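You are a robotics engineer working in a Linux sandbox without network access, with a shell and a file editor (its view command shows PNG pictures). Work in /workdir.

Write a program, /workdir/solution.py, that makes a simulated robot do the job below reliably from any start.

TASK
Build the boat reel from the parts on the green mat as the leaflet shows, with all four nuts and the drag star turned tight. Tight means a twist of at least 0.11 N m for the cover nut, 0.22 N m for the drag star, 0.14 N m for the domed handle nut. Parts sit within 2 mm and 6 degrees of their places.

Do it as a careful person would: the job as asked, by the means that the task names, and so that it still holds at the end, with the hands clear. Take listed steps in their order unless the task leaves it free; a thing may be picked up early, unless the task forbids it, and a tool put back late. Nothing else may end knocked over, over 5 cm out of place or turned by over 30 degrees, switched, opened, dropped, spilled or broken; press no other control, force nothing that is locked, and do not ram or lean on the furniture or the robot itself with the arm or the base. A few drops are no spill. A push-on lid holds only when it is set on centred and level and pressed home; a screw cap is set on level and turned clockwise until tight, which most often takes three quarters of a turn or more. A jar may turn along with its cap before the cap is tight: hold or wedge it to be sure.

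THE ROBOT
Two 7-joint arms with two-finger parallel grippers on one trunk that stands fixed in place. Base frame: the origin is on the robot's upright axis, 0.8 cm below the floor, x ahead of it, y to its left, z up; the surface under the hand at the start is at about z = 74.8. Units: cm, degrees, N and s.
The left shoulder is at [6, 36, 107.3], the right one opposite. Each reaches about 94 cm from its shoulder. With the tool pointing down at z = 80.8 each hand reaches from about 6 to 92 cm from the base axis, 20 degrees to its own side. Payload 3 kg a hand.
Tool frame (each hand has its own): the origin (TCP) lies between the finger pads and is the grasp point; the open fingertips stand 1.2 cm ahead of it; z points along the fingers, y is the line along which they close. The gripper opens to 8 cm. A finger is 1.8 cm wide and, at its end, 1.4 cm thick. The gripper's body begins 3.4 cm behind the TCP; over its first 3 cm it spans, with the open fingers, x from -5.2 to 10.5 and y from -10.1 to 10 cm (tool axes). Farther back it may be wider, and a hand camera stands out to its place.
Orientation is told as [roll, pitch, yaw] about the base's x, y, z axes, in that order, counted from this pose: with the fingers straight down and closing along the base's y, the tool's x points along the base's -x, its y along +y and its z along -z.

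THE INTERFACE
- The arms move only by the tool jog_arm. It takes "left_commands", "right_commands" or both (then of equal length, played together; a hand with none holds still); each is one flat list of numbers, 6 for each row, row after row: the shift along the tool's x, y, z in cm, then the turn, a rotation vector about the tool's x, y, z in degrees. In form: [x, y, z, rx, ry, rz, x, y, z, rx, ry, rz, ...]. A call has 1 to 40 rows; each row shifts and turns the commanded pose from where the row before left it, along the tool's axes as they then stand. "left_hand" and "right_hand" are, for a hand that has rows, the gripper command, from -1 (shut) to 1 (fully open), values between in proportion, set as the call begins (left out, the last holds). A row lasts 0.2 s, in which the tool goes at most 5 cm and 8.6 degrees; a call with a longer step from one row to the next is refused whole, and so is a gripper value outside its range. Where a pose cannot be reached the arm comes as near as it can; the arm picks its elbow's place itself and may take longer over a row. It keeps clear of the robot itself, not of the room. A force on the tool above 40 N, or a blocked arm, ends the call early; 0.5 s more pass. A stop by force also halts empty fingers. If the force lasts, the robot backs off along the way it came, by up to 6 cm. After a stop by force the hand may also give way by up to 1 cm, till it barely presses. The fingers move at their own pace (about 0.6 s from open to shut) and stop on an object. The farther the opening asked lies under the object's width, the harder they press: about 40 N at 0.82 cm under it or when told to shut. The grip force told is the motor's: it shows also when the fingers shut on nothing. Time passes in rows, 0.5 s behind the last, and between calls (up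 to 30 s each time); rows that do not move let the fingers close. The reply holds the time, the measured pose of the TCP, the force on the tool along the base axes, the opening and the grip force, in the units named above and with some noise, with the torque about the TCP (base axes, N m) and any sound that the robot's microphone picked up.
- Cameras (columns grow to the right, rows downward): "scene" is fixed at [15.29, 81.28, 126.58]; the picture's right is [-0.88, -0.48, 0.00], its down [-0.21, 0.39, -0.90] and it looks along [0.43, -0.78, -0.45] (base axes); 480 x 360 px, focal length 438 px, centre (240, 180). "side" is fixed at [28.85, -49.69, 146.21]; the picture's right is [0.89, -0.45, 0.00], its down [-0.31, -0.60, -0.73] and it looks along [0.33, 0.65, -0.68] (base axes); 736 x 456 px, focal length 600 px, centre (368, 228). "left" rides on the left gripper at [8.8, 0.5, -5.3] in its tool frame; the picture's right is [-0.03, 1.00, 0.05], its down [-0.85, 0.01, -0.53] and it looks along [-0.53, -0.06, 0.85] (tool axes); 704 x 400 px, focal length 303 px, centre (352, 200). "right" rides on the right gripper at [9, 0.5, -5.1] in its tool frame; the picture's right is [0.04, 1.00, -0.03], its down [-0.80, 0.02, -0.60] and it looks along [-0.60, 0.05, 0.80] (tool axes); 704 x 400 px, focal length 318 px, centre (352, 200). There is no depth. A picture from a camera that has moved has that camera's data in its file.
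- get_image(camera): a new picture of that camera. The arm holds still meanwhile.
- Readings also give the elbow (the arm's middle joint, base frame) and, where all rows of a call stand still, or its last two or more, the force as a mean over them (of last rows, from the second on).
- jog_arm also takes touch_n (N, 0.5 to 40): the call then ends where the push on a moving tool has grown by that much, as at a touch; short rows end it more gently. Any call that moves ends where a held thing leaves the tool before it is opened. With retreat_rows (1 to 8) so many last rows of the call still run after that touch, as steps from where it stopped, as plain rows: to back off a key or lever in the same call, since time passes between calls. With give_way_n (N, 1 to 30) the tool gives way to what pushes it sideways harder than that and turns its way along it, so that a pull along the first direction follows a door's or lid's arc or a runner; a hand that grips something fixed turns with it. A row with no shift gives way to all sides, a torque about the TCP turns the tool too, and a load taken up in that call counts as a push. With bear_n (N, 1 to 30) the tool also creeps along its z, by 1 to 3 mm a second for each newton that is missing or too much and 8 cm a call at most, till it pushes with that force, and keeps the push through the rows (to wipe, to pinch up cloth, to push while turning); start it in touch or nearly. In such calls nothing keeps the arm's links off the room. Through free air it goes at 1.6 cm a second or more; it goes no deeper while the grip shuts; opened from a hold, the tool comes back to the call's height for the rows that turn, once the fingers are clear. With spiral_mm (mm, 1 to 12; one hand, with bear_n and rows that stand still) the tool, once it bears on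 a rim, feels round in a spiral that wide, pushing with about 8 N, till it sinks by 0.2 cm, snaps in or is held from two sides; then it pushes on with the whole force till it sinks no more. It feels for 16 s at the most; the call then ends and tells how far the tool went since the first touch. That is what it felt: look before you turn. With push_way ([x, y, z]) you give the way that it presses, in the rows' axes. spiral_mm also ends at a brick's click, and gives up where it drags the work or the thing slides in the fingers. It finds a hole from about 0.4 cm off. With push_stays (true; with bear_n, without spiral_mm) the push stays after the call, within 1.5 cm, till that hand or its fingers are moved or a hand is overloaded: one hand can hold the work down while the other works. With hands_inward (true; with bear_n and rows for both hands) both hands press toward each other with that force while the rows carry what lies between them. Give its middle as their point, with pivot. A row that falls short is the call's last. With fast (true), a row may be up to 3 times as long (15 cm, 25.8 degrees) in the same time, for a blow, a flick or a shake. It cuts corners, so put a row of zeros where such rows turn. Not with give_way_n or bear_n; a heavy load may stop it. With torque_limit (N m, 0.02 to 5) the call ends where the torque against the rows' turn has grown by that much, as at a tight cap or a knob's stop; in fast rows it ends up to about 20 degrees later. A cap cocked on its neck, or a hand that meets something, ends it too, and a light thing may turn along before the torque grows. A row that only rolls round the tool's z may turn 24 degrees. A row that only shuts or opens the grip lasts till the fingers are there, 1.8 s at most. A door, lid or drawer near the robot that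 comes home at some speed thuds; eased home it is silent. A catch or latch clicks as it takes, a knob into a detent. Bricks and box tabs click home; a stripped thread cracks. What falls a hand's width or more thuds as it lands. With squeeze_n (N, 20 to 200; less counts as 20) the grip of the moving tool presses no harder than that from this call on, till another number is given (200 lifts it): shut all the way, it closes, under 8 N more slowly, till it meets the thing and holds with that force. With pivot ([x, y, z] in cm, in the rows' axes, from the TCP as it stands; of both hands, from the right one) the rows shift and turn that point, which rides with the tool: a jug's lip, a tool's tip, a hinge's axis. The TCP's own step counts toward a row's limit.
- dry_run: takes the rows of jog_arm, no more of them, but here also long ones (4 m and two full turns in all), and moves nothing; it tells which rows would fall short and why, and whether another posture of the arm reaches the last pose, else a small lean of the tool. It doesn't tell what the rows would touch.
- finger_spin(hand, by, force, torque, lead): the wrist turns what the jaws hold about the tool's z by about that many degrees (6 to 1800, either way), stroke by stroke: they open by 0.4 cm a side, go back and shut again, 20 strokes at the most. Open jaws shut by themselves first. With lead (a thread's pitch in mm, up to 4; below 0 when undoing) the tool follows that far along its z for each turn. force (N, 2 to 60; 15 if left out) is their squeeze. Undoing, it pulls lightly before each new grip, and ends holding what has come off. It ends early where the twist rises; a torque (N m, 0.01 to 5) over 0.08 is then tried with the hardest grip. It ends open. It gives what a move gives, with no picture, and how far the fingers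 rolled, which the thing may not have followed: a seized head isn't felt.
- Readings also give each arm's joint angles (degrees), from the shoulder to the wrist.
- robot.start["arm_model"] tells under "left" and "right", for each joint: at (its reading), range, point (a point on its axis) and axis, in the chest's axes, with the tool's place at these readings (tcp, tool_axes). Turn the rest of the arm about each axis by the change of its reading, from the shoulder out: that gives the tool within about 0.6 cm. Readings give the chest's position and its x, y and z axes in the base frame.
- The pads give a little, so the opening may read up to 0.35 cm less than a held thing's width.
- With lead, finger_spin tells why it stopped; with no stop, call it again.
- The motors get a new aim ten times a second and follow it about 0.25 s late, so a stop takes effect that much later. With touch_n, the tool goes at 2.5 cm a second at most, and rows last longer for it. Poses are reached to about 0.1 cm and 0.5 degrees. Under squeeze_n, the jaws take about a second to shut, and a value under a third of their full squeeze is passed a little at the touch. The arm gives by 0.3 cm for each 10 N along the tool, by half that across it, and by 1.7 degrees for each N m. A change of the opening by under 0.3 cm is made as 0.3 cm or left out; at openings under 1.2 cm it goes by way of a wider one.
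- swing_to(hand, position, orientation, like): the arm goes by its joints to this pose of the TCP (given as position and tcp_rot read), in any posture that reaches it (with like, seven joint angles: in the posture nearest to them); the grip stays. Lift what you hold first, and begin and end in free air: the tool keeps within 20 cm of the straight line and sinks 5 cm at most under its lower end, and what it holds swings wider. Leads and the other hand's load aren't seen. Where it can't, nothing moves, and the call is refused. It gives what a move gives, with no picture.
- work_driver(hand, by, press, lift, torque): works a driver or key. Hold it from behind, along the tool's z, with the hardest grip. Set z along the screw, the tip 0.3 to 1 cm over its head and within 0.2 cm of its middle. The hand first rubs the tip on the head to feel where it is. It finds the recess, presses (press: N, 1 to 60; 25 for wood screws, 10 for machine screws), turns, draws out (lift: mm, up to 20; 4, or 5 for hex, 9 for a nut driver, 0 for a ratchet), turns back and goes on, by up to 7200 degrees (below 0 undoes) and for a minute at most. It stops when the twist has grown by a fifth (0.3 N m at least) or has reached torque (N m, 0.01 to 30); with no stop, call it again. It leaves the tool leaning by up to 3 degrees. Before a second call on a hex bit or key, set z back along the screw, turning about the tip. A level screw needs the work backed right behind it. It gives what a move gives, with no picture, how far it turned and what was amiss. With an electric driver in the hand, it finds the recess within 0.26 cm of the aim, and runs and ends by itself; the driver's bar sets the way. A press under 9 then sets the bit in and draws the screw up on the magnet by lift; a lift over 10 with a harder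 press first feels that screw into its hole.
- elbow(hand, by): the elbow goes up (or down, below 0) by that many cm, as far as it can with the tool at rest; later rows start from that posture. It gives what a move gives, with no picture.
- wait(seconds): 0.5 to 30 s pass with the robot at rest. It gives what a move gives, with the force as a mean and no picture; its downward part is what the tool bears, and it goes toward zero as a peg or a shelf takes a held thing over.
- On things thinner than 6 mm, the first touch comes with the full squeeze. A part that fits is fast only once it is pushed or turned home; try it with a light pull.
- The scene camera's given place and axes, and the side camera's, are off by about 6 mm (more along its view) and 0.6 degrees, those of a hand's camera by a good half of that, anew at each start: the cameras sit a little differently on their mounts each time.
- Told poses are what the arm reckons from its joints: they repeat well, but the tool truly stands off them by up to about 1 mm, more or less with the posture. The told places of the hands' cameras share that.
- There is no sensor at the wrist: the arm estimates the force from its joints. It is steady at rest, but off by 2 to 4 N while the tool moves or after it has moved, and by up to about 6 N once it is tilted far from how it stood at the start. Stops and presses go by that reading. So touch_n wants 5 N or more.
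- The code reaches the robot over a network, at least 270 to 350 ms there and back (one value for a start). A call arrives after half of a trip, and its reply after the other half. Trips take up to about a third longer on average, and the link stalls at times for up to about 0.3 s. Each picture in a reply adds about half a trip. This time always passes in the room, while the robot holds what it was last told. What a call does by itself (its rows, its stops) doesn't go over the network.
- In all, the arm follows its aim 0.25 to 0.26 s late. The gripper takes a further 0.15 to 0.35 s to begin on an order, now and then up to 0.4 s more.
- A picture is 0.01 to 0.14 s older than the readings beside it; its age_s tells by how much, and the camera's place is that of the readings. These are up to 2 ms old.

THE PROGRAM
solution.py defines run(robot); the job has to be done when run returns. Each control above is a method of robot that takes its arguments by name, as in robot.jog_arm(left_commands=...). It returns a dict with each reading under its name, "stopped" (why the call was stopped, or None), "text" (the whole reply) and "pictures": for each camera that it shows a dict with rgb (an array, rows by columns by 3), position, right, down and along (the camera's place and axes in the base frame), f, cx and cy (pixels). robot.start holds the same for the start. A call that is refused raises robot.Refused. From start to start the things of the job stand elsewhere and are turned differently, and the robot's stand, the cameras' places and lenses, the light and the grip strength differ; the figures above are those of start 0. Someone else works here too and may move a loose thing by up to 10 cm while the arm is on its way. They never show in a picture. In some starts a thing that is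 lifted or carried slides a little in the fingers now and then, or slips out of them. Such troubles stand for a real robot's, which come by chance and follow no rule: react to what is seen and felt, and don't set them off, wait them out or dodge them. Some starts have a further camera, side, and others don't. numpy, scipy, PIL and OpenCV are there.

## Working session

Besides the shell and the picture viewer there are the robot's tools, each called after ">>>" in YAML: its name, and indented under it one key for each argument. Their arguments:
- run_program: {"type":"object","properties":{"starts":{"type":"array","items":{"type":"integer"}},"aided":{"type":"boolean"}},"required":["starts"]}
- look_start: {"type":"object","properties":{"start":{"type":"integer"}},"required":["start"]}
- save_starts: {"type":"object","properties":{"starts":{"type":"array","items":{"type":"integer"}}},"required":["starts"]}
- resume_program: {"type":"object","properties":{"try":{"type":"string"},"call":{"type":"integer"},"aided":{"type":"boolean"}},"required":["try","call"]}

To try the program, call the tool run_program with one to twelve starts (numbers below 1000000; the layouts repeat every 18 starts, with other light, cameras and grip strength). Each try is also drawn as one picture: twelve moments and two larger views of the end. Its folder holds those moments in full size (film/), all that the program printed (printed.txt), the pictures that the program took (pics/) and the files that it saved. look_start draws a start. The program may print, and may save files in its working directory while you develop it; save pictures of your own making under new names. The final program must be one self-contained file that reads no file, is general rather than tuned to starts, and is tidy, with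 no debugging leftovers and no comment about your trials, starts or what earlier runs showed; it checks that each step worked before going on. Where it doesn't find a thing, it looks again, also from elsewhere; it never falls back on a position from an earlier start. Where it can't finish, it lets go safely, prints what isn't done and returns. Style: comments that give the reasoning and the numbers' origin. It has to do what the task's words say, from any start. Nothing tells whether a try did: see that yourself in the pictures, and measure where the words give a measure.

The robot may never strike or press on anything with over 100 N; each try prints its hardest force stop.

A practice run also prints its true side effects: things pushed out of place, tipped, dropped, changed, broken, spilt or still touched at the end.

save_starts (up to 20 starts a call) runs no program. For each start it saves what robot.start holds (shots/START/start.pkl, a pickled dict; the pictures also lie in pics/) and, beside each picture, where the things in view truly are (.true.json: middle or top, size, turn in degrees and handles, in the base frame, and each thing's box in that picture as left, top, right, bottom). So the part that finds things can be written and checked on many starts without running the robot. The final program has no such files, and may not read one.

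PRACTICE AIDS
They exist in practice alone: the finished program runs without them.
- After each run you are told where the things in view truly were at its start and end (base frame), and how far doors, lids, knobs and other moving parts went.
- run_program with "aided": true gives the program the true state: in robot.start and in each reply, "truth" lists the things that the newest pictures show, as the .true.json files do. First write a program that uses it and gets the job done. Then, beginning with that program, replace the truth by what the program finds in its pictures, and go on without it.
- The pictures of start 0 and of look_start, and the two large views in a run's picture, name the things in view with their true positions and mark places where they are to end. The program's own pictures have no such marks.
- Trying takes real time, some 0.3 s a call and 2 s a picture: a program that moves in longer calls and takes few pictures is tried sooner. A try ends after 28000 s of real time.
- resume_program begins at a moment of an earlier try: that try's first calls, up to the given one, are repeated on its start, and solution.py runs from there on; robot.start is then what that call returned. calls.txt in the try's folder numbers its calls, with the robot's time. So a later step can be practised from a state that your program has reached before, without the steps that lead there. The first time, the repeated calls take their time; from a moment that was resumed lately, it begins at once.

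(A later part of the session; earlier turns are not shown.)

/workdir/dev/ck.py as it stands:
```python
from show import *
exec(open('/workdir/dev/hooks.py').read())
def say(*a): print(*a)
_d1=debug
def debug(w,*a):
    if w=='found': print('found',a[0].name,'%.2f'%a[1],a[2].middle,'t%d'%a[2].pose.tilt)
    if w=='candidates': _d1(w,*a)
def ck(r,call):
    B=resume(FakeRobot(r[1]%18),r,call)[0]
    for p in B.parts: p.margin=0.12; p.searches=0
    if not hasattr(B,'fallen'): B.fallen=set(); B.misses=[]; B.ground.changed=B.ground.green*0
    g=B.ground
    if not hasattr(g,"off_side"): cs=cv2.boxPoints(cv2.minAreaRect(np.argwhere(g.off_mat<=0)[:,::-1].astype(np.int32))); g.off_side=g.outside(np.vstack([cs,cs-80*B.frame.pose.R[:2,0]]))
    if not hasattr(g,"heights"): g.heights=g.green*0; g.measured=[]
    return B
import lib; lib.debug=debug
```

```bash
cd /workdir; cat src/70_plan.py src/80_skills.py
```

```text
# ---------------------------------------------------------------- choosing the grip

ENTER, LEAVE = 1.3, 0.8  # how much wider than the part the fingers are as they come and as they go
ANY_YAW = np.arange(2.5, 360, 5)


class Grip:
    """A hold at a yaw and a tilt of the hand. With `rake` 1 or -1 the wide open hand comes down off
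    to that side along its closing line, so that one finger draws the part in, with the front of its pad."""

    def __init__(self, hold, scale, yaw, tilt, rake=0):
        self.hold, self.tilt, self.width = hold, tilt, hold.width * scale
        self.rake = rake * (7.9 - ENTER - self.width) / 2
        self.opening = self.width + ENTER + 2 * abs(self.rake)
        # Fingertips' lowest edge.
        self.under = TIP * math.cos(math.radians(tilt)) + 0.9 * abs(math.sin(math.radians(tilt)))
        short = TIP * math.sin(math.radians(tilt)) * heading(yaw) * abs(rake)
        self.pose = Pose(np.array([*hold.at, hold.tips]) * scale + self.under * UP + short, tool_axes(yaw, tilt))
        self.rest = Pose()  # how the part stands over the mat when it is let go there

    def tool_at(self, body, level):
        """Where the open hand stands to take the body."""
        tool = body.pose * self.pose * Pose((0, self.rake, 0))
        return tool.moved(max(0, level + self.under - tool.p[2]) * UP)

    def closed_on(self, opening):
        """Whether fingers that stop at this opening have closed on the part."""
        return abs(opening - self.width + 0.05) < 0.35

    def overturned(self, height):
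        """Makes this the grip for the same part lying on its head."""
        self.rest = Pose(height * UP, turn([180, 0, 0]))
        self.pose = self.rest * self.pose
        return self


class RightingGrip(Grip):
    """A grip at a point of a part that has fallen over. On its way the hand makes the turn `by`: far enough for
    the part to settle on its foot, or from its head onto its side."""

    def __init__(self, body, width, point, floor, yaw, tilt, by, rake):
        super().__init__(Hold(width, 0), body.scale, 0, tilt, rake)
        self.pose = body.pose.inverse() * Pose([*point[:2], max(point[2] + 0.4, floor + 0.1 + self.under)],
                                               tool_axes(yaw, tilt))
        rest = Pose(R=by @ body.pose.R)
        tool = rest * self.pose
        points = np.vstack([body.at(rest).skin, tool(finger_points(self.width)), tool(HOUSING) - 0.7 * UP])
        self.rest = rest.moved(-points[:, 2].min() * UP)

    def closed_on(self, opening):
        return 0.6 < opening < self.width + 0.5  # the pads may turn it to where it is narrower


class Move:
    """How a part is carried: by which arm, from which of its like poses, in which grip, and at which
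    yaw against the frame it is set down, on its seat or on a spot of the mat. stroke: how far the hand can
    turn clockwise from there."""

    def __init__(self, part, arm, body, grip, yaw=0, spot=None, stroke=0, cost=0):
        self.part, self.arm, self.body, self.grip = part, arm, body, grip
        self.yaw, self.spot, self.stroke, self.cost = yaw, spot, stroke, cost
        self.gripped = False

    def tool_for(self, frame, z):
        """Where the hand has to stand for the held part's foot to be at that height over its place."""
        return self.part.pose_on(frame, self.yaw, z) * self.arm.load.pose.inverse()

    def height(self, frame):
        """The height of the held part's foot, in the frame's axes."""
        return frame.local((self.arm.pose * self.arm.load.pose).p)[2]


def way_up(tool):
    """The direction nearest to straight up in which the pads slide along a part, not into it."""
    return unit(UP - tool.R[:, 1] * tool.R[2, 1])


def pose_costs(bench, part, tool, openings):
    """For each arm, how unwelcome this pose of the hand at the part is; infinite if it won't do."""
    strain = np.array([max(arm.strain(tool), arm.strain(tool.moved(8 * UP))) for arm in bench.arms])
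    housing, fingers = tool(HOUSING), tool(np.vstack([finger_points(opening) for opening in spaced(*openings, 2.5)]))
    gap = min(bench.gap(np.vstack([housing, fingers]), [part]), housing[:, 2].min() - bench.level - 0.5)
    if gap < part.margin or fingers[:, 2].min() < bench.level - 0.25:
        return strain + np.inf
    for i in np.flatnonzero((strain < np.inf) & (tool.tilt < 175 or tool.p[2] < bench.level + 7)):
        room = bench.wrist_gap(bench.arms[i], tool)
        strain[i] += 2 * max(0, FAR - room) ** 2 if room > 0.5 + part.margin else np.inf
    # What is not bare mat may be a board or a neighbour's thing: better not to come down on it.
    low, tips = housing[housing[:, 2] < bench.level + 12], fingers[fingers[:, 2] < bench.level + 1.5]
    overhang = max(0, bench.ground.beside(low).max() - 1) if len(low) else 0
    covered = (bench.ground.free(tips) < 0.3).mean() if len(tips) else 0
    clash = bench.ground.clash(np.vstack([low, fingers])) if overhang else 0
    hidden = max(0, 0.8 - bench.gap(tool(SIGHT), [part]))
    return (strain + 2 * max(0, 1.5 - gap) ** 3 + 0.3 * overhang + 7 * math.sqrt(clash)
            + 4 * math.sqrt(covered) + 6 * hidden)


def can_come_down(bench, part, tool, opening):
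    """Whether nothing known overhangs this pose of the hand."""
    points = tool(np.vstack([HOUSING, finger_points(opening)])) + 2.5 * way_up(tool)
    return all(bench.gap(points + rise * UP, [part]) > part.margin + rise / 10 for rise in (0, 2, 4, 6.5))


def stroke_options(bench, part, grip):
    """For each arm the (cost, yaw, stroke) of the longest free clockwise turn of a screwed part."""
    tools = [[part.pose_on(bench.frame, yaw, z) * grip.pose for z in (part.seat[2], part.thread.start)]
             for yaw in ANY_YAW]
    costs = np.array([np.max([pose_costs(bench, part, tool, (grip.width, grip.width + LEAVE)) for tool in pair], axis=0)
                      for pair in tools])
    options = []
    for arm, own in zip(bench.arms, costs.T):
        clockwise = sorted(range(len(tools)), key=lambda i: -arm.side * arm.posture(tools[i][0])[2])
        runs = [list(run) for free, run in itertools.groupby(clockwise, lambda i: own[i] < np.inf) if free]
        run = max(runs, key=len, default=[0])
        run = run[max(0, len(run) - 53) // 2:][:53]  # 260 degrees are enough
        stroke = 5 * (len(run) - 1)
        cost = 600 / stroke + abs(grip.tilt) / 3 if stroke >= 40 + (part.kind.period or 0) else np.inf
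        options.append((cost, ANY_YAW[run[0]], stroke))
    return options


def endings(bench, part, grip, spot):
    """For each arm the best (cost, yaw, stroke) for setting the part down in this grip."""
    if spot is None and part.thread:
        return stroke_options(bench, part, grip)
    if spot is None:
        yaws = SEAT_YAWS.get(part.kind, ANY_YAW)
        poses = [part.pose_on(bench.frame, yaw, part.release(grip.hold.tips)) for yaw in yaws]
    else:  # the handle is laid pointing at the reel, so that the hand can later stand across it
        pointing = part.kind is HANDLE and not isinstance(grip, RightingGrip)
        yaws = azimuth(bench.frame.local(spot)) + (np.array([0, 180]) if pointing else ANY_YAW[::4])
        poses = [Pose(spot, bench.frame.pose.R @ about_z(yaw)) * grip.rest for yaw in yaws]
    costs = np.array([pose_costs(bench, part, pose * grip.pose, (grip.width, grip.width + LEAVE)) for pose in poses])
    return [(own.min(), yaws[own.argmin()], 0) for own in costs.T]


def righting_grips(bench, part):
    """Yields (cost, grip) for the ways to raise a part that has fallen over, then for those that only move it to
    where that can be done."""
    kind, body, hold, offers = part.kind, part.body, part.kind.holds[-1], []
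    axis, lean, foot = body.pose.R[:, 2], body.pose.tilt, body.skin[:, 2].min()
    way, on_head = azimuth(axis), lean > (105 if kind is SPOOL else 120)
    floor = bench.level if foot < bench.level + 0.35 else foot + 0.2
    # Then only its shaft's short end is free.
    height = 0.3 if kind is SPOOL and on_head else (hold.tips + kind.height) / 2 - 0.1
    tilts = (0, 12, -12, -20, 24, 38, 46)
    if kind is HANDLE and on_head:  # taken by its hub and let go leaning, it falls on its side
        for tilt, end, side in itertools.product(tilts, (-1, 1), (150, 210)):
            by = turn([side, 0, 0]) @ body.pose.R.T
            offers.append((abs(tilt) / 12, 1.6, body.point(0.3 * UP), azimuth(end * body.pose.R[:, 0]), tilt, by, 0))
    else:
        # Held 1.1 cm or more above its foot, a raised part meets the mat before the fingertips do;
        # from a drop it would topple.
        point = body.point([*hold.at, height if on_head else max(height, 1.1)])
        ways = range(0, 360, 20) if lean > 170 else [way, way + 180] if kind.falls == [90] else [way]
        # Beyond these the hand meets the table.
        for tilt, end in itertools.permutations((-23, -14, -4, 8, 20, 30, 39, 47), 2):
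            short = abs(lean - 90 * on_head - abs(end - tilt))
            if short < (22 if on_head else 32):  # a part that leans by less than 40 degrees falls back on its foot
                for yaw in np.add(ways, 180 * (end > tilt)):
                    offers.append((short / 2 - 8, hold.width, point, yaw, tilt,
                                   tool_axes(yaw, end) @ tool_axes(yaw, tilt).T, 0))
        point, rakes = (body.middle, (0, 1, -1)) if kind.small else (body.point([*hold.at, height]), [0])
        for askew in range(0, 360, 15):
            width = np.ptp(body.skin @ heading(way + askew + 90)) / body.scale if kind.small else hold.width
            corners = abs(math.sin(math.radians(2 * askew))) * (lean < 170)
            for tilt, off, rake in itertools.product(tilts, (0, 0.45, -0.45, 0.9, -0.9), rakes):
                cost = 18 + abs(tilt) / 12 + 9 * off ** 2 + 8 * abs(rake) + 5 * corners
                offers.append((cost, width, point + off * heading(way + askew), way + askew, tilt, np.eye(3), rake))
    for cost, width, point, *how in sorted(offers, key=lambda offer: offer[0]):
        for out in (0, 0.3, 0.6, 0.9) if kind is SPOOL else [0]:  # along its shaft, till the fingers clear its flange
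            grip = RightingGrip(body, width, point + axis * (-out if on_head else out), floor, *how)
            if body.gap((body.pose * grip.pose)(finger_points(grip.width + 0.5))) > 0.1:
                yield cost + 3 * out, grip
                break


def grips(bench, part, aside):
    """(cost, grip, yaws of the part's like poses) for the ways to take it, the plainest first."""
    kind, scale, fallen, found = part.kind, part.body.scale, part.body.shape is part.kind.fallen, []
    if fallen and not kind.flat:
        return ((cost, grip, [0]) for cost, grip in righting_grips(bench, part))
    by_the_rim = [hold for hold in kind.holds if hold.width > kind.radius]
    for hold in by_the_rim if fallen else kind.holds if aside else kind.holds[:1]:
        if hold.closing or kind.period in (180, 360):
            likes, closing = range(0, 360, kind.period), hold.closing or range(0, 360, 10)
        else:  # a round part has a like pose for each way that the hand may come
            likes, closing = range(0, 360, kind.period or 10), [0]
        rakes = (0, 1, -1) if aside and kind.radius < 2 and not hold.sink else [0]
        for tilt, yaw, rake in itertools.product((0, 6, -6, 12, -12, 18, -18, 24, 30, 38, 46), closing, rakes):
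            # A tilt leaves less of the pads on the part; one below 0 also lowers the camera toward its level.
            cost = max(tilt / 12, -tilt / 6) ** 1.5 + 5 * abs(rake) + 2 * (hold is not kind.holds[0])
            grip = Grip(hold, scale, yaw, tilt, rake)
            if abs(tilt) <= (hold.tilt if aside or kind is not BEARING else 0):  # the bearing needs a straight push
                found.append((cost, grip.overturned(kind.height * scale) if fallen else grip, likes))
    return sorted(found, key=lambda f: f[0])


def repetition(tool, blocked):
    """A cost for coming the way that was blocked before. One stop may have been noise; two are not."""
    alike = sum(abs(tool.R[:, 1] @ old.R[:, 1]) ** 4 + max(0, tool.R[:, 0] @ old.R[:, 0]) for old in blocked)
    return 3 * alike + 40 * (sum(norm(rotvec_of(tool.R @ old.R.T)) < 12 for old in blocked) > 1)


def plan(bench, part, spot=None):
    """The best Move that takes the part to its seat, or to a spot on the mat; None if there is none."""
    best, move = np.inf, None
    for grip_cost, grip, likes in grips(bench, part, spot is not None):
        if grip_cost >= best:
            break
        ends = None
        for like in likes:
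            body = part.body.at(part.body.pose * Pose(R=about_z(like)))
            tool = grip.tool_at(body, bench.level)
            costs = grip_cost + pose_costs(bench, part, tool, (grip.width, grip.opening))
            costs += repetition(tool, part.blocked)
            if (costs.min() >= best or body.gap(tool(HOUSING)) < 0.3
                    or not can_come_down(bench, part, tool, grip.opening)):
                continue
            ends = ends or endings(bench, part, grip, spot)
            for arm, cost, (end_cost, end_yaw, stroke) in zip(bench.arms, costs, ends):
                cost += end_cost + 0.5 * (arm is not bench.active)
                if cost < best:
                    best, move = cost, Move(part, arm, body, grip, end_yaw, spot, stroke, cost)
    return move


def cost_ahead(bench, part, body):
    """What it will cost to fit the part from that pose, once the parts before it are on the reel."""
    future, index = copy.copy(bench), bench.parts.index(part)
    future.parts = [copy.copy(each) for each in bench.parts]
    for earlier in future.parts[:index]:
        earlier.body = earlier.seated(bench.frame, SEAT_YAWS.get(earlier.kind, ANY_YAW)[0])
    future.parts[index].body = body
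    move = plan(future, future.parts[index])
    return move.cost if move else np.inf


def free_spots(bench, part):
    """Places on the bare mat with room for the part and the fingers, which both hands reach; the best first."""
    spots = []
    for spot in bench.ground.points[::8, ::8][bench.ground.room[::8, ::8] > part.kind.radius + 1]:
        room = min(bench.ground.free(spot), *(norm((body.skin - spot)[:, :2]).min() for body in bench.bodies([part])))
        reach = max(norm((spot - arm.shoulder)[:2]) for arm in bench.arms)
        if room > part.kind.radius + 1:
            near_frame = max(0, 15 - norm(spot - bench.frame.pose.p))
            spots.append((0.3 * max(0, reach - 72) + 0.3 * near_frame - min(room - part.kind.radius, 5),
                          len(spots), spot))
    best = []
    for *_, spot in sorted(spots):
        if len(best) < 4 and all(norm(spot - other) > 3.5 for other in best):
            best.append(spot)
    return best


def in_the_way(bench, part):
    """A loose part that lies on this one or leans over it."""
    lifted = np.vstack([part.body.skin + rise * UP for rise in (0.5, 0.7, 0.9, 1.1, 1.5, 2.0)])
    return next((other for other in bench.parts if other is not part and other.body and not other.done
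                 and other.body.gap(lifted) < -0.06 and other.body.middle[2] > part.body.middle[2] + 0.3), None)


# ---------------------------------------------------------------- taking and placing

TOUCH = 6  # N; the force reading is off by up to 4 N while the arm moves
# Where to try a part that does not go in at once: so far along the tool's x, which is the camera's
# line of sight and least well known. The bores have 0.03 cm of play. None stands for a spiral.
TRIES = [0, 0.06, -0.06, None, 0.15, -0.15, 0.25, -0.25, 0, None]


def sighted(kind, body, views, others):
    """The loose part, fitted to the pictures taken on the way down to it. It has to show in the latest."""
    if len(views) > 1 and len(body.edges(views[-1], others)) < 0.5 * len(body.edges(views[-1])):
        views.pop()  # something stands between it and the camera
        return body
    if len(views) == 1:
        shifts = grid(1.0, 0.07)
    else:  # the earlier pictures leave open mainly how far along their line of sight it is
        shifts = np.outer(np.arange(-1, 1.01, 0.05) / (len(views) - 1) ** 2, unit(body.middle - views[0].pose.p))
    spins = np.arange(-15, 15, 3) if kind.period and len(views) == 1 else [0]
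    body = scan([body.at(body.pose * Pose(R=about_z(spin))) for spin in spins], views, shifts, others)[1]
    body = fitted(kind, body, views, others, rise=0.2 * (len(views) > 1), lean=5 * (1 < body.pose.tilt < 179))
    score = likeness(kind, body, views[-1:], others)
    debug('sighted', kind, score, body)  #DBG
    if score < (0.35 if len(views) == 1 else 0.15):  # from close by, teeth and knurls blur a rim
        raise Lost('it is not where it was seen before')
    return body


def take(bench, move):
    """Comes down on the part in stages, looking before each, grips it and lifts it off."""
    part, arm, grip, body = move.part, move.arm, move.grip, move.body
    debug('move', part, move)  #DBG
    bench.use(arm)
    bench.move, part.last_seen = move, body.pose.p
    kind, others, views = part.kind, bench.bodies([part]), []
    away = way_up(body.pose * grip.pose)
    bench.travel(arm, grip.tool_at(body, bench.level).moved(2.5 * away + 6.5 * UP))
    arm.grip(grip.opening)
    for height, step in ((2.5, 1.0), (0, 0.3)):
        views.append(arm.look())
        body = sighted(kind, body, views, others)
        goal = grip.tool_at(body, bench.level).moved(height * away)
        arm.steer(goal, step, touch_n=TOUCH, rest=2)
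        if norm(arm.pose.p - goal.p) > 0.35:
            part.blocked.append(goal)
            raise Failed('the hand met something on the way down to it')
    if grip.hold.sink and not arm.shift(-grip.hold.sink * away, 0.1, touch_n=TOUCH, rest=1):
        arm.shift(-0.1 * away)  # the tips have to bear on what it lies on, or they pass over it
    views.append(arm.look())
    body = sighted(kind, body, views, others)
    arm.grip(0)
    move.gripped = True
    if not grip.closed_on(arm.opening):
        part.blocked.append(goal)
        raise Lost('the fingers did not close on it')
    # The pads have centred the part between them and set it square to them.
    view = arm.look()
    in_hand, middle = view.tool.inverse() * body.pose, grip.pose.p - 0.5 * away @ body.pose.R
    axis = in_hand.R[:, 2]
    square = swing(axis, unit(axis * ((0, 1, 0) if abs(axis[1]) > 0.7 else (1, 0, 1)))) @ in_hand.R
    body = body.at(view.tool * Pose(in_hand(middle) * (1, 0, 1) - square @ middle, square))
    body = scan([body], [view], np.outer(np.arange(-0.5, 0.51, 0.05), unit(view.tool.R[:, 0] * (1, 1, 0))), others)[1]
    body = refine(body, [view], others, spin=kind.spin)
    arm.load, part.body = body.at(view.tool.inverse() * body.pose), None
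    debug('gripped', kind, arm, view, body, grip)  #DBG
    arm.shift(2.5 * away, 0.7)
    arm.check_load()


def look_at_load(bench, move):
    """Takes a picture, and corrects the held part's pose if it has slid in the pads. One picture
    tells little about depth, so the slide is taken to be vertical."""
    arm, kind, others = move.arm, move.part.kind, bench.bodies()
    arm.check_load()
    view = arm.look()
    held = arm.load.at(view.tool * arm.load.pose)
    first = held  #DBG
    # Toothed parts may also turn: the star about the finger that lies between two of its arms.
    pivot = (-1.85 * held.scale * (kind is STAR), 0, 0)
    spun = [arm.load.pose * about(pivot, [0, 0, angle])
            for angle in (range(-10, 11) if kind in (STAR, RATCHET) else [0])]
    slid = scan([held.at(view.tool * pose) for pose in spun], [view],
                np.outer(np.arange(-0.8, 0.5, 0.02), UP), others)[1]
    if match(slid, [view], others) > max(0.3, match(held, [view], others) + 0.13):
        held = slid
    if kind in (BRIDGE, COVER):  # a push at the rim tips these in the pads, and they are wide enough to show it
        tipped = refine(held, [view], others, rise=0.5, lean=5, spin=kind.spin, reaches=(12, 8, 5, 3, 2))
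        if match(tipped, [view], others) > max(0.6, match(held, [view], others) + 0.13):
            held = tipped
    debug('held', kind, arm, view, first, held, others)  #DBG
    arm.load = held.at(view.tool.inverse() * held.pose)
    return view


def let_go(move):
    move.arm.grip(move.grip.width + LEAVE)
    move.arm.load = None
    move.arm.shift(2.5 * UP, 0.7, rest=1)


def put_down(bench, move):
    """Sets the held part down on a free place of the mat, or else where it was taken from."""
    part, arm, options = move.part, move.arm, []
    spots = free_spots(bench, part) + [move.spot] * (move.spot is not None)
    for spot in spots or [np.array([*move.body.middle[:2], bench.level])]:
        cost, yaw, _ = endings(bench, part, move.grip, spot)[bench.arms.index(arm)]
        options.append((cost + 0.05 * norm(spot - arm.pose.p)
                        + 20 * sum(norm(spot - old.p) < 4 for old in part.blocked), yaw, spot))
    cost, yaw, spot = min(options, key=lambda option: option[0], default=(np.inf, 0, None))
    if cost == np.inf:
        raise Failed('there is no free place for it')
    pose = Pose(spot, bench.frame.pose.R @ about_z(yaw)) * move.grip.rest
    bench.travel(arm, (pose * move.grip.pose).moved(6 * UP))
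    look_at_load(bench, move)
    fallen = arm.load.shape is part.kind.fallen
    goal = pose * (move.grip.pose if fallen else arm.load.pose.inverse())
    for height, step in ((1.0, 1.0), (-0.3, 0.15)):
        arm.steer(goal.moved(height * UP), step, touch_n=TOUCH)
        if arm.pose.p[2] > goal.p[2] + 1.5:
            arm.shift(4 * UP, 1.0)
            part.blocked.append(goal)
            raise Failed('the hand met something on the way down to the mat')
    arm.check_load()
    if fallen:  # give it room to settle, and look for it afterwards
        arm.grip(move.grip.opening + 1)
        arm.load, part.last_seen = None, spot
        bench.fallen.add(part.kind)
        arm.shift(4 * UP, 0.7)
    else:
        part.body, part.blocked = arm.load.at(pose), []
        let_go(move)


def pass_over(bench, move):
    """Turns the held flat part over: the hands meet level in mid air, fingers crossed at right angles, and the
    other one takes it from the far side. Returns that hand's Move."""
    part, giver, taker = move.part, move.arm, bench.other(move.arm)
    kind, scale, middle = part.kind, move.body.scale, np.array([50, 0, bench.level + 31])
    level = {arm: Pose(middle, tool_axes(90 * arm.side, 90) @ about_z(45)) for arm in bench.arms}
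    ready = {arm: Pose(middle + (-4, 36 * arm.side, 2), tool_axes(0)) for arm in bench.arms}
    held, hold = level[giver] * giver.load.pose, kind.holds[0]
    choices = [(held * Pose(R=about_z(like)), Grip(hold, scale, yaw, 0))
               for like in range(0, 360, kind.period or 10) for yaw in hold.closing or [0]]
    held, grip = min(choices, key=lambda choice: norm(rotvec_of((choice[0] * choice[1].pose).R @ level[taker].R.T)))
    level[taker] = held * grip.pose * Pose((0, 0, hold.sink))
    for arm in (giver, taker):
        bench.travel(arm, ready[arm])
    taker.grip(grip.opening)
    try:
        met = (all(arm.go(level[arm] * Pose((0, 0, -8)), rest=1) for arm in (giver, taker))
               and giver.go(level[giver], 2.0, rest=1))
        giver.check_load()
        if not (met and any(taker.go(level[taker], 0.5, touch_n=10, rest=1) for _ in range(2))):
            raise Failed('the hands did not come together')
        taker.grip(0)
        if abs(taker.opening - grip.width) > 0.45:
            taker.grip(grip.opening)
            raise Failed('the other hand did not close on it')
        giver.grip(move.grip.opening)
        giver.load, taker.load = None, Body(kind.shape, level[taker].inverse() * held, scale)
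        bench.move = Move(part, taker, taker.load.at(held), grip)
        bench.move.gripped = True
    finally:
        for arm in (giver, taker):
            arm.shift(-8 * arm.pose.R[:, 2], 2.0)
            arm.go(ready[arm], rest=1)
        bench.park(bench.other(bench.move.arm))
        bench.use(bench.move.arm)
    return bench.move


def line_up(bench, move):
    """Brings the held part over its place. Returns the frame as measured from there, in the same
    pictures as the part, so that the errors of the arm and the camera cancel."""
    part, arm = move.part, move.arm
    bench.travel(arm, move.tool_for(bench.frame, max(part.entry + 5, 13.5)))
    views = [look_at_load(bench, move)]
    arm.steer(move.tool_for(bench.frame, part.entry + 1.3), 1.0, touch_n=8, rest=2)
    views.append(look_at_load(bench, move))
    if move.height(bench.frame) > part.entry + 1.7:
        raise Failed('something is in the way above its place')
    hiding = [arm.load.at(view.tool * arm.load.pose) for view in views]
    frame = refine(bench.frame, views, hiding, rise=0.1, spin=1, riders=[p.body for p in bench.parts if p.done])
    debug('frame', frame, bench.frame)  #DBG
    return frame


def feel_down(move, frame, offset, z):
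    """Lowers the held part, that far off its measured place, to height z or till it touches."""
    arm = move.arm
    aside = offset * unit(arm.pose.R[:, 0] * (1, 1, 0))
    # The joints' friction holds the hand off its aim by the way it last went, so that way is down.
    above = min(move.height(frame) + 0.3, move.part.entry + 0.5)
    poses = [arm.corrected(move.tool_for(frame, above + rise).moved(aside)) for rise in (0.4, 0.2, 0)]
    arm.follow(arm.between(arm.aim, poses[0]) + poses, rest=1)
    arm.steer(move.tool_for(frame, z).moved(aside), 0.13, touch_n=TOUCH, rest=1)


def insert(bench, move):
    """Feels the held part down to where it is let go, or to where its thread starts. Returns the
    frame as measured from there."""
    part, arm = move.part, move.arm
    width, tight = arm.opening, part.kind is BEARING  # it has to be pushed into its cup, and cocks unless it is wiggled
    for _ in range(2):
        frame = line_up(bench, move)
        goal = part.release((arm.load.pose.inverse().p[2] - move.grip.under) / frame.scale)
        in_the_air = not part.thread and goal > part.seat[2] + 0.1
        for offset in [0, None] if tight else TRIES:
            if offset is None:
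                arm.spiral(*((20, 0.2) if tight else (10, 0.4)))
            else:
                feel_down(move, frame, offset, goal if in_the_air else goal - 0.45)
            arm.check_load(width)
            debug('felt', part, arm, frame, offset, goal)  #DBG
            # A thread starts so little below the screw's tip that, after a spiral, only a turn will tell.
            if (move.height(frame) < goal + SEATED * (2 if part.thread and offset is None else 1)
                    and (offset is None or not tight)):
                return frame
    raise Failed('it does not go into its place')


def check_place(bench, move, frame):
    """Looks whether the part that was let go sits on its seat; in doubt, also from other sides.
    Returns its body as seen."""
    part, arm = move.part, move.arm
    views = [arm.look()]
    arm.shift(7 * UP, rest=2)
    views.append(arm.look())
    score, rise, body = over_place(bench, part, frame, views)
    if part.kind is PINION:  # steel on steel hardly shows, but it was felt down to its seat
        return body
    if score < 0.3 or rise > SEATED:
        score, rise, body = at_its_place(bench, part, round_the_reel(bench))
    if score < 0.25:
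        raise Lost('it is not in its place')
    if rise > SEATED:
        part.body = body
        raise Failed('it stands above its seat')
    return body


def press_home(bench, move, frame):
    """Rubs the part round under the shut fingertips, in case an edge rests on the rim of its cup, and presses
    harder than a tight seat takes (25 N), till it is seen to sit level."""
    arm, above = move.arm, move.arm.aim
    for radius, lean in ((0.25, 4), (0.35, 5), (0.45, 6)):  # with an edge on the rim it leans by 8 degrees
        if norm(arm.aim.p - above.p) > 1:
            bench.use(arm)
            bench.travel(arm, above.moved(7 * UP))
            arm.go(above, 1.0, touch_n=8)
        arm.grip(0)
        arm.shift(-1.5 * UP, 0.5, touch_n=8, rest=1)
        arm.rub(8, radius)
        arm.shift(-2.2 * UP, 0.1, touch_n=28)
        debug('pressed', (arm.pose.p - above.p))  #DBG
        arm.go(above, 0.7)
        arm.grip(move.grip.width + LEAVE)
        if check_place(bench, move, frame).pose.tilt < lean:
            return
    raise Failed('it sits askew')


def feel_for(bench, part):
    """Closes the fingers at the part's seat, and counts it as done if they meet it there."""
    part.body = part.seated(bench.frame, 0)
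    move, part.body = plan(bench, part), None
    if move:
        bench.use(move.arm)
        body = move.body.at(Pose(bench.frame.point(part.seat), move.body.pose.R))
        arm, tool = move.arm, move.grip.tool_at(body, bench.level)
        bench.travel(arm, tool.moved(9 * UP))
        arm.grip(move.grip.opening)
        if arm.steer(tool, 0.5, touch_n=TOUCH):
            arm.grip(0)
            if move.grip.closed_on(arm.opening):
                part.body, part.done = body, True
        let_go(move)


def place(bench, move):
    """Sets the held part in its place."""
    frame = insert(bench, move)
    move.part.body = move.part.seated(bench.frame, move.yaw)
    let_go(move)
    (press_home if move.part.kind is BEARING else check_place)(bench, move, frame)
```

```bash
cd /workdir/dev; cat tp.py why.py cn.py pc.py rp.py; (time python3 rp.py 064_start196) 2>&1 | tail -30
```

```text
from rp import *
run=sys.argv[1]; B=Bench(Fake(int(run.split('start')[1]))); T=Tape(run); lo,hi=int(sys.argv[2]),int(sys.argv[3]); o=[]
for n,a in T.ids:
    if lo<=n<=hi:
        c=json.load(open(f'/workdir/runs/{run}/pics/{n:03d}_{a}.json')); t=told_pose(c)*[x for x in B.arms if x.name==a][0].camera.told_mount.inverse()
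        o.append('%d%s (%.1f %.1f %.1f) y%d t%d'%(n,a[0],*t.p,azimuth(-t.R[:,0]),180-t.tilt))
print('; '.join(o))
from rp import *
import collections
def why(B,part,aside=True,top=12):
    R=[]
    for gc,grip,likes in grips(B,part,aside):
        for like in likes:
            body=part.body.at(part.body.pose*Pose(R=about_z(like))); tool=grip.tool_at(body,B.level)
            H,F=tool(HOUSING),tool(np.vstack([finger_points(o) for o in spaced(grip.width,grip.opening,2.5)]))
            gap=min(B.gap(np.vstack([H,F]),[part]),H[:,2].min()-B.level-.5)
            pts=tool(np.vstack([HOUSING,finger_points(grip.opening)]))+2.5*way_up(tool)
            down=min(B.gap(pts+r*UP,[part])-r/10 for r in (0,2,4,6.5))
            for a in B.arms:
                sp=min(a.spare(tool),a.spare(tool.moved(8*UP))); wg=B.wrist_gap(a,tool)-.5
                own=body.gap(H)-.18
                R.append((min(gap,sp,wg,down,own),a.name,'hold',part.kind.holds.index(grip.hold) if grip.hold in part.kind.holds else -1,'tilt',grip.tilt,'yaw',round(azimuth(-tool.R[:,0])),'gap %.2f spare %.2f wrist %.2f down %.2f own %.2f bend %d'%(gap,sp,wg,down,own,a.posture(tool)[1])))
    for r in sorted(R,key=lambda r:-r[0])[:top]: print('%.2f'%r[0],*r[1:])
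def tell(m): return m and (m.arm.name,'cost %.1f tilt %d yaw %d'%(m.cost,m.grip.tilt,azimuth(-(m.body.pose*m.grip.pose).R[:,0])),m.spot)
if __name__=='__main__':
    B,T=first(sys.argv[1]); part=B.parts[int(sys.argv[2])]; why(B,part)
    for s in free_spots(B,part): print(s,tell(plan(B,part,s)))
import sys,glob,re
def callof(run):
    ids=sorted(int(m[1]) for f in glob.glob(f'/workdir/runs/{run}/pics/*.json') for m in [re.search(r'(\d+)_(left|right)\.json',f)] if m and int(m[1]))
    c=[int(l.split()[0]) for l in open(f'/workdir/runs/{run}/calls.txt') if 'get_image' in l]; assert len(c)==len(ids),(len(c),len(ids))
    return dict(zip(ids,c))
if __name__=='__main__':
    m=callof(sys.argv[1]); print({n:m[int(n)] for n in sys.argv[2:]})
import json,glob,sys,re,cv2,numpy as np
def crops(run,P,r=5,ids=None,size=250):
    out=[]
    for f in sorted(glob.glob(f'/workdir/runs/{run}/pics/*.json'),key=lambda f:int(re.findall(r'(\d+)_\w+\.json',f)[0])):
        n=int(re.findall(r'(\d+)_\w+\.json',f)[0])
        if ids and not ids(n): continue
        c=json.load(open(f)); q=np.array([c['right'],c['down'],c['along']])@(np.array(P)-c['position'])
        u=q[:2]/q[2]*c['f']+(c['cx'],c['cy'])
        if q[2]>3 and 5<u[0]<2*c['cx']-5 and 5<u[1]<2*c['cy']-5 and np.linalg.norm(q)<40:
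            w=int(2*r*c['f']/q[2]); im=cv2.resize(cv2.getRectSubPix(cv2.imread(f[:-4]+'png'),(w,w),tuple(map(float,u))),(size,size),interpolation=cv2.INTER_CUBIC)
            cv2.putText(im,'%d d%.0f'%(n,np.linalg.norm(q)),(2,14),0,.5,(0,0,255),1); out.append(im)
    return out
def sheet(I,n=6):
    I=I+[I[0]*0]*(-len(I)%n); cv2.imwrite('/workdir/v/a.png',np.vstack([np.hstack(I[i:i+n]) for i in range(0,len(I),n)]))
if __name__=='__main__':
    I=crops(sys.argv[1],eval(sys.argv[2])); print(len(I)); sheet([I[i] for i in np.unique(np.linspace(0,len(I)-1,24).astype(int))])
from ck import *
import json,re
class Fake:
    Refused=KeyError
    def __init__(s,n): s.start=pickle.load(open(f'/workdir/shots/{n}/start.pkl','rb'))
sys.modules['ck'].Spy=Fake
class Tape:
    def __init__(s,run):
        s.run=run; s.ids=sorted((int(m[1]),m[2]) for f in glob.glob(f'/workdir/runs/{run}/pics/*.json') for m in [re.search(r'(\d+)_(left|right)\.json',f)] if m and int(m[1])); s.i=0
    def seek(s,n): s.i=[a for a,_ in s.ids].index(n)
    def view(s,n,B,w=2.2):
        name=dict(s.ids)[n]; return s.make(n,[a for a in B.arms if a.name==name][0],w)
    def make(s,n,arm,w):
        f=f'/workdir/runs/{s.run}/pics/{n:03d}_{arm.name}.json'; c=json.load(open(f)); c['rgb']=cv2.imread(f[:-4]+'png')[...,::-1].copy()
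        v=View(c,arm.camera,w); v.id=n; return v
def rig(run):
    T=Tape(run)
    def look(a):
        n,name=T.ids[T.i]; T.i+=1; assert name==a.name,(n,name,a.name)
        v=T.make(n,a,a.opening)
        if norm(v.tool.p-a.pose.p)>.6: print('OFF',n,v.tool.p,a.pose.p)
        return v
    def follow(a,poses,rest=0,**k): a.aim=a.pose=list(poses)[-1]; return True
    def grip(a,w): a.opening=w
    Arm.look,Arm.follow,Arm.grip,Arm.lift_elbow=look,follow,grip,lambda a:None
    return T
def first(run):
    n=int(run.split('start')[1]); T=rig(run); f=f'/workdir/dev/{run}.ck'
    if os.path.exists(f): B,T.i=loads(open(f,'rb').read(),Fake(n)); return B,T
    B=Bench(Fake(n)); BB[:]=[B]; B.locate_frame(); take_stock(B); open(f,'wb').write(dumps((B,T.i))); return B,T
if __name__=='__main__':
    B,T=first(sys.argv[1]); print('next',T.ids[T.i],'frame',B.frame.pose.p,B.frame.pose.yaw,B.frame.scale)
    for l in B.leaflets+B.boards: print('obstacle',l.pose.p,round(l.pose.yaw),round(l.pose.tilt),l.skin.min(0),l.skin.max(0))
    for p in B.parts: print(p.kind.name,p.body and (p.body.pose.p,round(p.body.pose.yaw),round(p.body.pose.tilt),round(cost_ahead(B,p,p.body),1)))
found pinion 0.82 [45.84  6.39 75.7 ] t0
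found spool 0.80 [ 60.99 -15.57  78.36] t0
found drag star 0.75 [51.17  5.11 75.31] t1
found handle nut 0.68 [50.94 -1.38 76.77] t0
found ratchet wheel 0.67 [ 60.99 -24.44  76.68] t12
found drag disc 0.58 [ 53.43 -23.54  76.41] t0
next (68, 'right') frame [65.37  2.85 74.83] -9.459769201991088 0.9446534440825237
obstacle [85.18 -2.97 74.83] -2 31 [ 84.39 -26.2   73.28] [105.8   27.54 103.11]
obstacle [15.3  11.95 74.83] 38 31 [ 32.15 -58.41  73.28] [ 85.68   2.42 103.11]
obstacle [ 57.22 -23.81  74.83] -8 0 [ 49.87 -27.86  74.83] [ 65.91 -10.13  77.  ]
bearing (array([52.33, -5.05, 74.89]), 0, 0, inf)
spool (array([ 61.02, -15.57,  75.01]), 0, 0, inf)
bridge (array([52.52, 25.79, 74.98]), 178, 0, np.float64(1.0))
ratchet wheel (array([ 60.96, -24.47,  76.49]), 131, 12, inf)
pinion (array([45.84,  6.39, 74.99]), 0, 0, np.float64(6.3))
drive gear (array([54.52, 12.74, 74.86]), 0, 0, np.float64(2.6))
drag disc (array([ 53.43, -23.54,  76.31]), 0, 0, inf)
pressure plate (array([77.35,  0.65, 74.91]), 0, 0, inf)
gear cover (array([75.97, 25.91, 74.91]), 69, 0, np.float64(3.1))
cover nut (array([68.35, 20.59, 74.96]), 0, 0, np.float64(4.1))
cover nut (array([57.97, -5.63, 74.93]), 0, 0, inf)
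cover nut None
spacer sleeve None
drag star (array([51.16,  5.1 , 74.84]), 22, 0, np.float64(19.7))
handle None
handle nut (array([50.94, -1.38, 76.08]), 0, 0, inf)

real	3m43.945s
user	3m43.470s
sys	0m0.483s
```

```bash
cd /workdir/dev; python3 tp.py 064_start198 0 300 2>&1 | tail -110; cut -c1-150 ../runs/064_start198/calls.txt | sed -n 60,250p
```

```text
1l (57.7 26.1 105.3) y0 t0; 2r (51.4 -22.1 106.5) y0 t0; 8l (65.9 17.9 100.9) y69 t32; 11l (67.7 28.0 91.9) y69 t32; 15l (69.6 16.6 90.9) y69 t32; 19l (60.4 9.3 91.9) y69 t32; 22l (61.3 19.8 88.9) y69 t32; 25l (75.1 20.4 91.8) y73 t31; 27l (72.8 40.8 91.9) y46 t32; 30l (61.3 34.8 91.8) y-1 t32; 32l (48.5 32.1 91.8) y-4 t31; 35l (51.8 8.4 91.8) y-30 t31; 40r (58.6 9.6 102.7) y-138 t21; 44r (50.5 15.9 93.7) y-138 t21; 47r (61.7 12.3 92.6) y-138 t21; 51r (63.7 0.8 93.6) y-138 t21; 55r (54.8 6.3 90.7) y-138 t21; 59r (46.9 -9.2 91.4) y163 t32; 62r (59.8 -6.4 91.4) y160 t31; 65r (72.6 -3.8 91.3) y158 t31; 72l (76.6 11.2 101.8) y160 t31; 74l (79.7 14.4 101.8) y160 t31; 76l (73.4 14.4 101.8) y160 t31; 79l (73.4 8.0 101.9) y160 t31; 81l (79.7 8.1 101.8) y160 t31; 87r (72.7 -15.8 101.4) y-162 t31; 89r (75.9 -12.6 101.4) y-162 t31; 91r (69.5 -12.6 101.3) y-162 t31; 93r (69.5 -18.9 101.4) y-162 t31; 95r (75.9 -19.0 101.3) y-162 t31; 100r (65.2 -13.1 101.4) y152 t31; 102r (68.3 -10.0 101.4) y152 t31; 104r (62.0 -10.0 101.4) y152 t31; 106r (61.9 -16.3 101.4) y152 t31; 109r (68.3 -16.3 101.4) y152 t31; 115l (60.3 43.9 101.8) y-123 t31; 117l (63.5 47.1 101.8) y-123 t31; 120l (57.1 47.1 101.8) y-123 t31; 122l (57.1 40.7 101.9) y-123 t31; 124l (63.5 40.7 101.9) y-123 t31; 129r (57.7 -16.0 101.4) y20 t31; 131r (60.9 -12.8 101.4) y20 t31; 133r (54.6 -12.8 101.4) y20 t31; 135r (54.5 -19.2 101.4) y20 t31; 137r (60.9 -19.2 101.4) y20 t31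; 143l (80.1 13.3 85.5) y30 t0; 145l (80.1 13.3 79.0) y30 t0; 147l (80.1 13.3 76.6) y30 t0; 150l (80.1 13.3 76.6) y29 t0; 157l (71.3 22.3 88.8) y30 t32; 160l (60.9 12.1 88.8) y-23 t32; 162l (65.0 3.9 88.8) y-114 t31; 164l (48.0 31.2 86.7) y-134 t9; 167l (50.7 29.2 86.7) y-8 t10; 169l (60.2 28.4 86.7) y31 t9; 171l (70.5 23.8 92.9) y31 t32; 173l (59.9 12.0 92.9) y-23 t31; 175l (68.7 10.7 92.9) y63 t32; 179l (60.9 24.1 86.7) y167 t9; 181l (65.1 19.3 86.7) y24 t9; 183l (69.1 6.2 86.3) y-67 t31; 185l (69.2 13.9 91.8) y-151 t31; 188l (66.0 34.3 91.8) y-133 t31; 190l (61.3 34.8 91.8) y0 t32; 192l (48.5 32.0 91.8) y-5 t31; 194l (51.8 8.4 91.8) y-30 t31; 197r (56.6 -7.9 91.4) y28 t31; 200r (59.8 -6.4 91.4) y160 t31; 202r (72.6 -3.8 91.4) y157 t31; 206l (35.1 35.9 89.2) y-78 t21; 208l (26.7 33.0 88.3) y-43 t31; 210l (39.6 29.8 86.3) y-10 t31; 212l (65.0 29.2 86.7) y-136 t9; 214l (67.9 27.1 86.7) y-8 t10; 217l (63.3 24.3 86.7) y168 t10; 219l (63.0 18.0 88.8) y-149 t31; 221l (60.9 12.0 88.8) y-23 t31; 223l (65.0 3.9 88.9) y-114 t32; 225l (62.3 19.3 92.9) y-148 t31; 227l (59.9 11.9 92.9) y-24 t32; 230l (68.7 10.6 92.9) y64 t32; 232l (61.9 24.0 86.6) y167 t10; 236l (61.8 23.2 86.7) y69 t10; 238l (66.4 6.2 86.3) y-112 t31; 241l (64.8 19.9 88.8) y-147 t31; 243l (53.9 14.5 88.8) y-155 t31; 245l (66.9 5.9 88.8) y-112 t31; 247l (62.3 19.4 92.9) y-148 t31; 249l (59.8 11.9 92.9) y-23 t31; 251l (68.7 10.6 92.9) y63 t31; 254l (61.9 24.0 86.5) y167 t9; 256l (61.8 23.2 86.5) y69 t10; 258l (66.4 6.2 86.2) y-112 t31; 261l (66.0 18.3 87.8) y-3 t0; 264l (66.0 18.4 81.3) y-3 t0; 270l (66.1 18.3 87.7) y-3 t0; 272l (66.0 18.4 81.3) y-2 t0; 279l (65.1 15.7 87.8) y-153 t0; 281l (65.1 15.7 81.2) y-154 t0; 283l (65.0 15.7 78.8) y-154 t0
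60 147.3 s jog_arm
61 147.7 s get_image
62 149.5 s jog_arm
63 149.8 s get_image
64 151.7 s jog_arm
65 152.0 s get_image
66 165.6 s jog_arm
67 173.9 s jog_arm
68 176.2 s jog_arm
69 176.5 s get_image
70 178.4 s jog_arm
71 178.7 s get_image
72 180.6 s jog_arm
73 180.9 s get_image
74 182.7 s jog_arm
75 183.1 s get_image
76 184.9 s jog_arm
77 185.3 s get_image
78 204.8 s jog_arm
79 206.5 s elbow
80 207.9 s jog_arm
81 208.3 s get_image
82 210.1 s jog_arm
83 210.4 s get_image
84 212.2 s jog_arm
85 212.6 s get_image
86 214.4 s jog_arm
87 214.7 s get_image
88 216.6 s jog_arm
89 216.9 s get_image
90 239.7 s jog_arm
91 241.2 s elbow
92 247.0 s jog_arm
93 248.5 s jog_arm
94 248.8 s get_image
95 250.7 s jog_arm
96 251.0 s get_image
97 252.8 s jog_arm
98 253.2 s get_image
99 255.0 s jog_arm
100 255.3 s get_image
101 257.2 s jog_arm
102 257.5 s get_image
103 293.3 s jog_arm
104 297.1 s jog_arm
105 298.6 s jog_arm
106 299.0 s get_image
107 300.8 s jog_arm
108 301.2 s get_image
109 303.0 s jog_arm
110 303.4 s get_image
111 305.2 s jog_arm
112 305.6 s get_image
113 307.4 s jog_arm
114 307.8 s get_image
115 322.3 s jog_arm
116 323.8 s elbow
117 329.3 s jog_arm
118 330.9 s jog_arm
119 331.3 s get_image
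120 335.3 s jog_arm
121 335.7 s get_image
122 339.0 s jog_arm
123 339.3 s get_image
124 341.4 s jog_arm
125 341.8 s get_image
126 343.6 s jog_arm
127 348.1 s jog_arm
128 349.5 s jog_arm
129 351.5 s jog_arm
130 353.2 s jog_arm
131 355.9 s jog_arm
132 356.3 s get_image
133 360.2 s jog_arm
134 360.5 s get_image
135 365.5 s jog_arm
136 365.8 s get_image
137 374.9 s jog_arm
138 375.2 s get_image
139 380.2 s jog_arm
140 380.5 s get_image
141 383.2 s jog_arm
142 383.6 s get_image
143 389.5 s jog_arm
144 389.9 s get_image
145 393.0 s jog_arm
146 393.4 s get_image
147 397.5 s jog_arm
148 397.8 s get_image
149 425.7 s jog_arm
150 427.3 s elbow
151 427.6 s get_image
152 436.1 s jog_arm
153 436.4 s get_image
154 441.4 s jog_arm
155 441.7 s get_image
156 445.6 s jog_arm
157 445.9 s get_image
158 448.6 s jog_arm
159 449.0 s get_image
160 454.3 s jog_arm
161 454.6 s get_image
162 456.9 s jog_arm
163 457.2 s get_image
164 459.9 s jog_arm
165 460.3 s get_image
166 464.6 s jog_arm
167 469.5 s jog_arm
168 469.8 s get_image
169 475.1 s jog_arm
170 475.5 s get_image
171 477.8 s jog_arm
172 478.1 s get_image
173 513.6 s jog_arm
174 518.8 s jog_arm
175 519.1 s get_image
176 521.6 s jog_arm
177 522.0 s get_image
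178 524.4 s jog_arm
179 524.8 s get_image
180 532.2 s jog_arm
181 532.5 s get_image
182 537.6 s jog_arm
183 537.9 s get_image
184 544.5 s jog_arm
185 544.8 s get_image
186 549.4 s jog_arm
187 549.8 s get_image
188 555.7 s jog_arm
189 556.0 s get_image
190 561.0 s jog_arm
191 561.3 s get_image
192 567.1 s jog_arm
193 567.5 s get_image
194 572.6 s jog_arm
195 573.0 s get_image
196 576.8 s jog_arm
197 577.2 s get_image
198 601.9 s jog_arm
199 602.2 s get_image
200 611.1 s jog_arm
201 612.8 s elbow
202 613.1 s get_image
203 620.7 s jog_arm
204 621.0 s get_image
205 654.2 s jog_arm
206 654.6 s get_image
207 657.7 s jog_arm
208 658.0 s get_image
209 661.5 s jog_arm
210 661.9 s get_image
211 669.1 s jog_arm
212 669.4 s get_image
213 674.5 s jog_arm
214 674.9 s get_image
215 678.9 s jog_arm
216 679.2 s get_image
217 706.2 s jog_arm
218 706.5 s get_image
219 715.4 s jog_arm
220 715.8 s get_image
221 723.3 s jog_arm
222 723.6 s get_image
223 740.9 s jog_arm
224 743.0 s jog_arm
225 743.3 s get_image
226 747.4 s jog_arm
227 747.7 s get_image
228 749.2 s jog_arm
229 750.7 s jog_arm
230 752.3 s jog_arm
231 771.6 s jog_arm
232 773.0 s jog_arm
233 773.4 s get_image
234 777.5 s jog_arm
235 777.8 s get_image
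236 780.3 s jog_arm
237 781.8 s jog_arm
238 783.5 s jog_arm
239 809.9 s jog_arm
240 811.8 s jog_arm
241 812.1 s get_image
242 816.2 s jog_arm
243 816.6 s get_image
244 819.9 s jog_arm
245 820.3 s get_image
246 822.5 s jog_arm
247 824.6 s jog_arm
248 826.2 s jog_arm
249 833.4 s jog_arm
```

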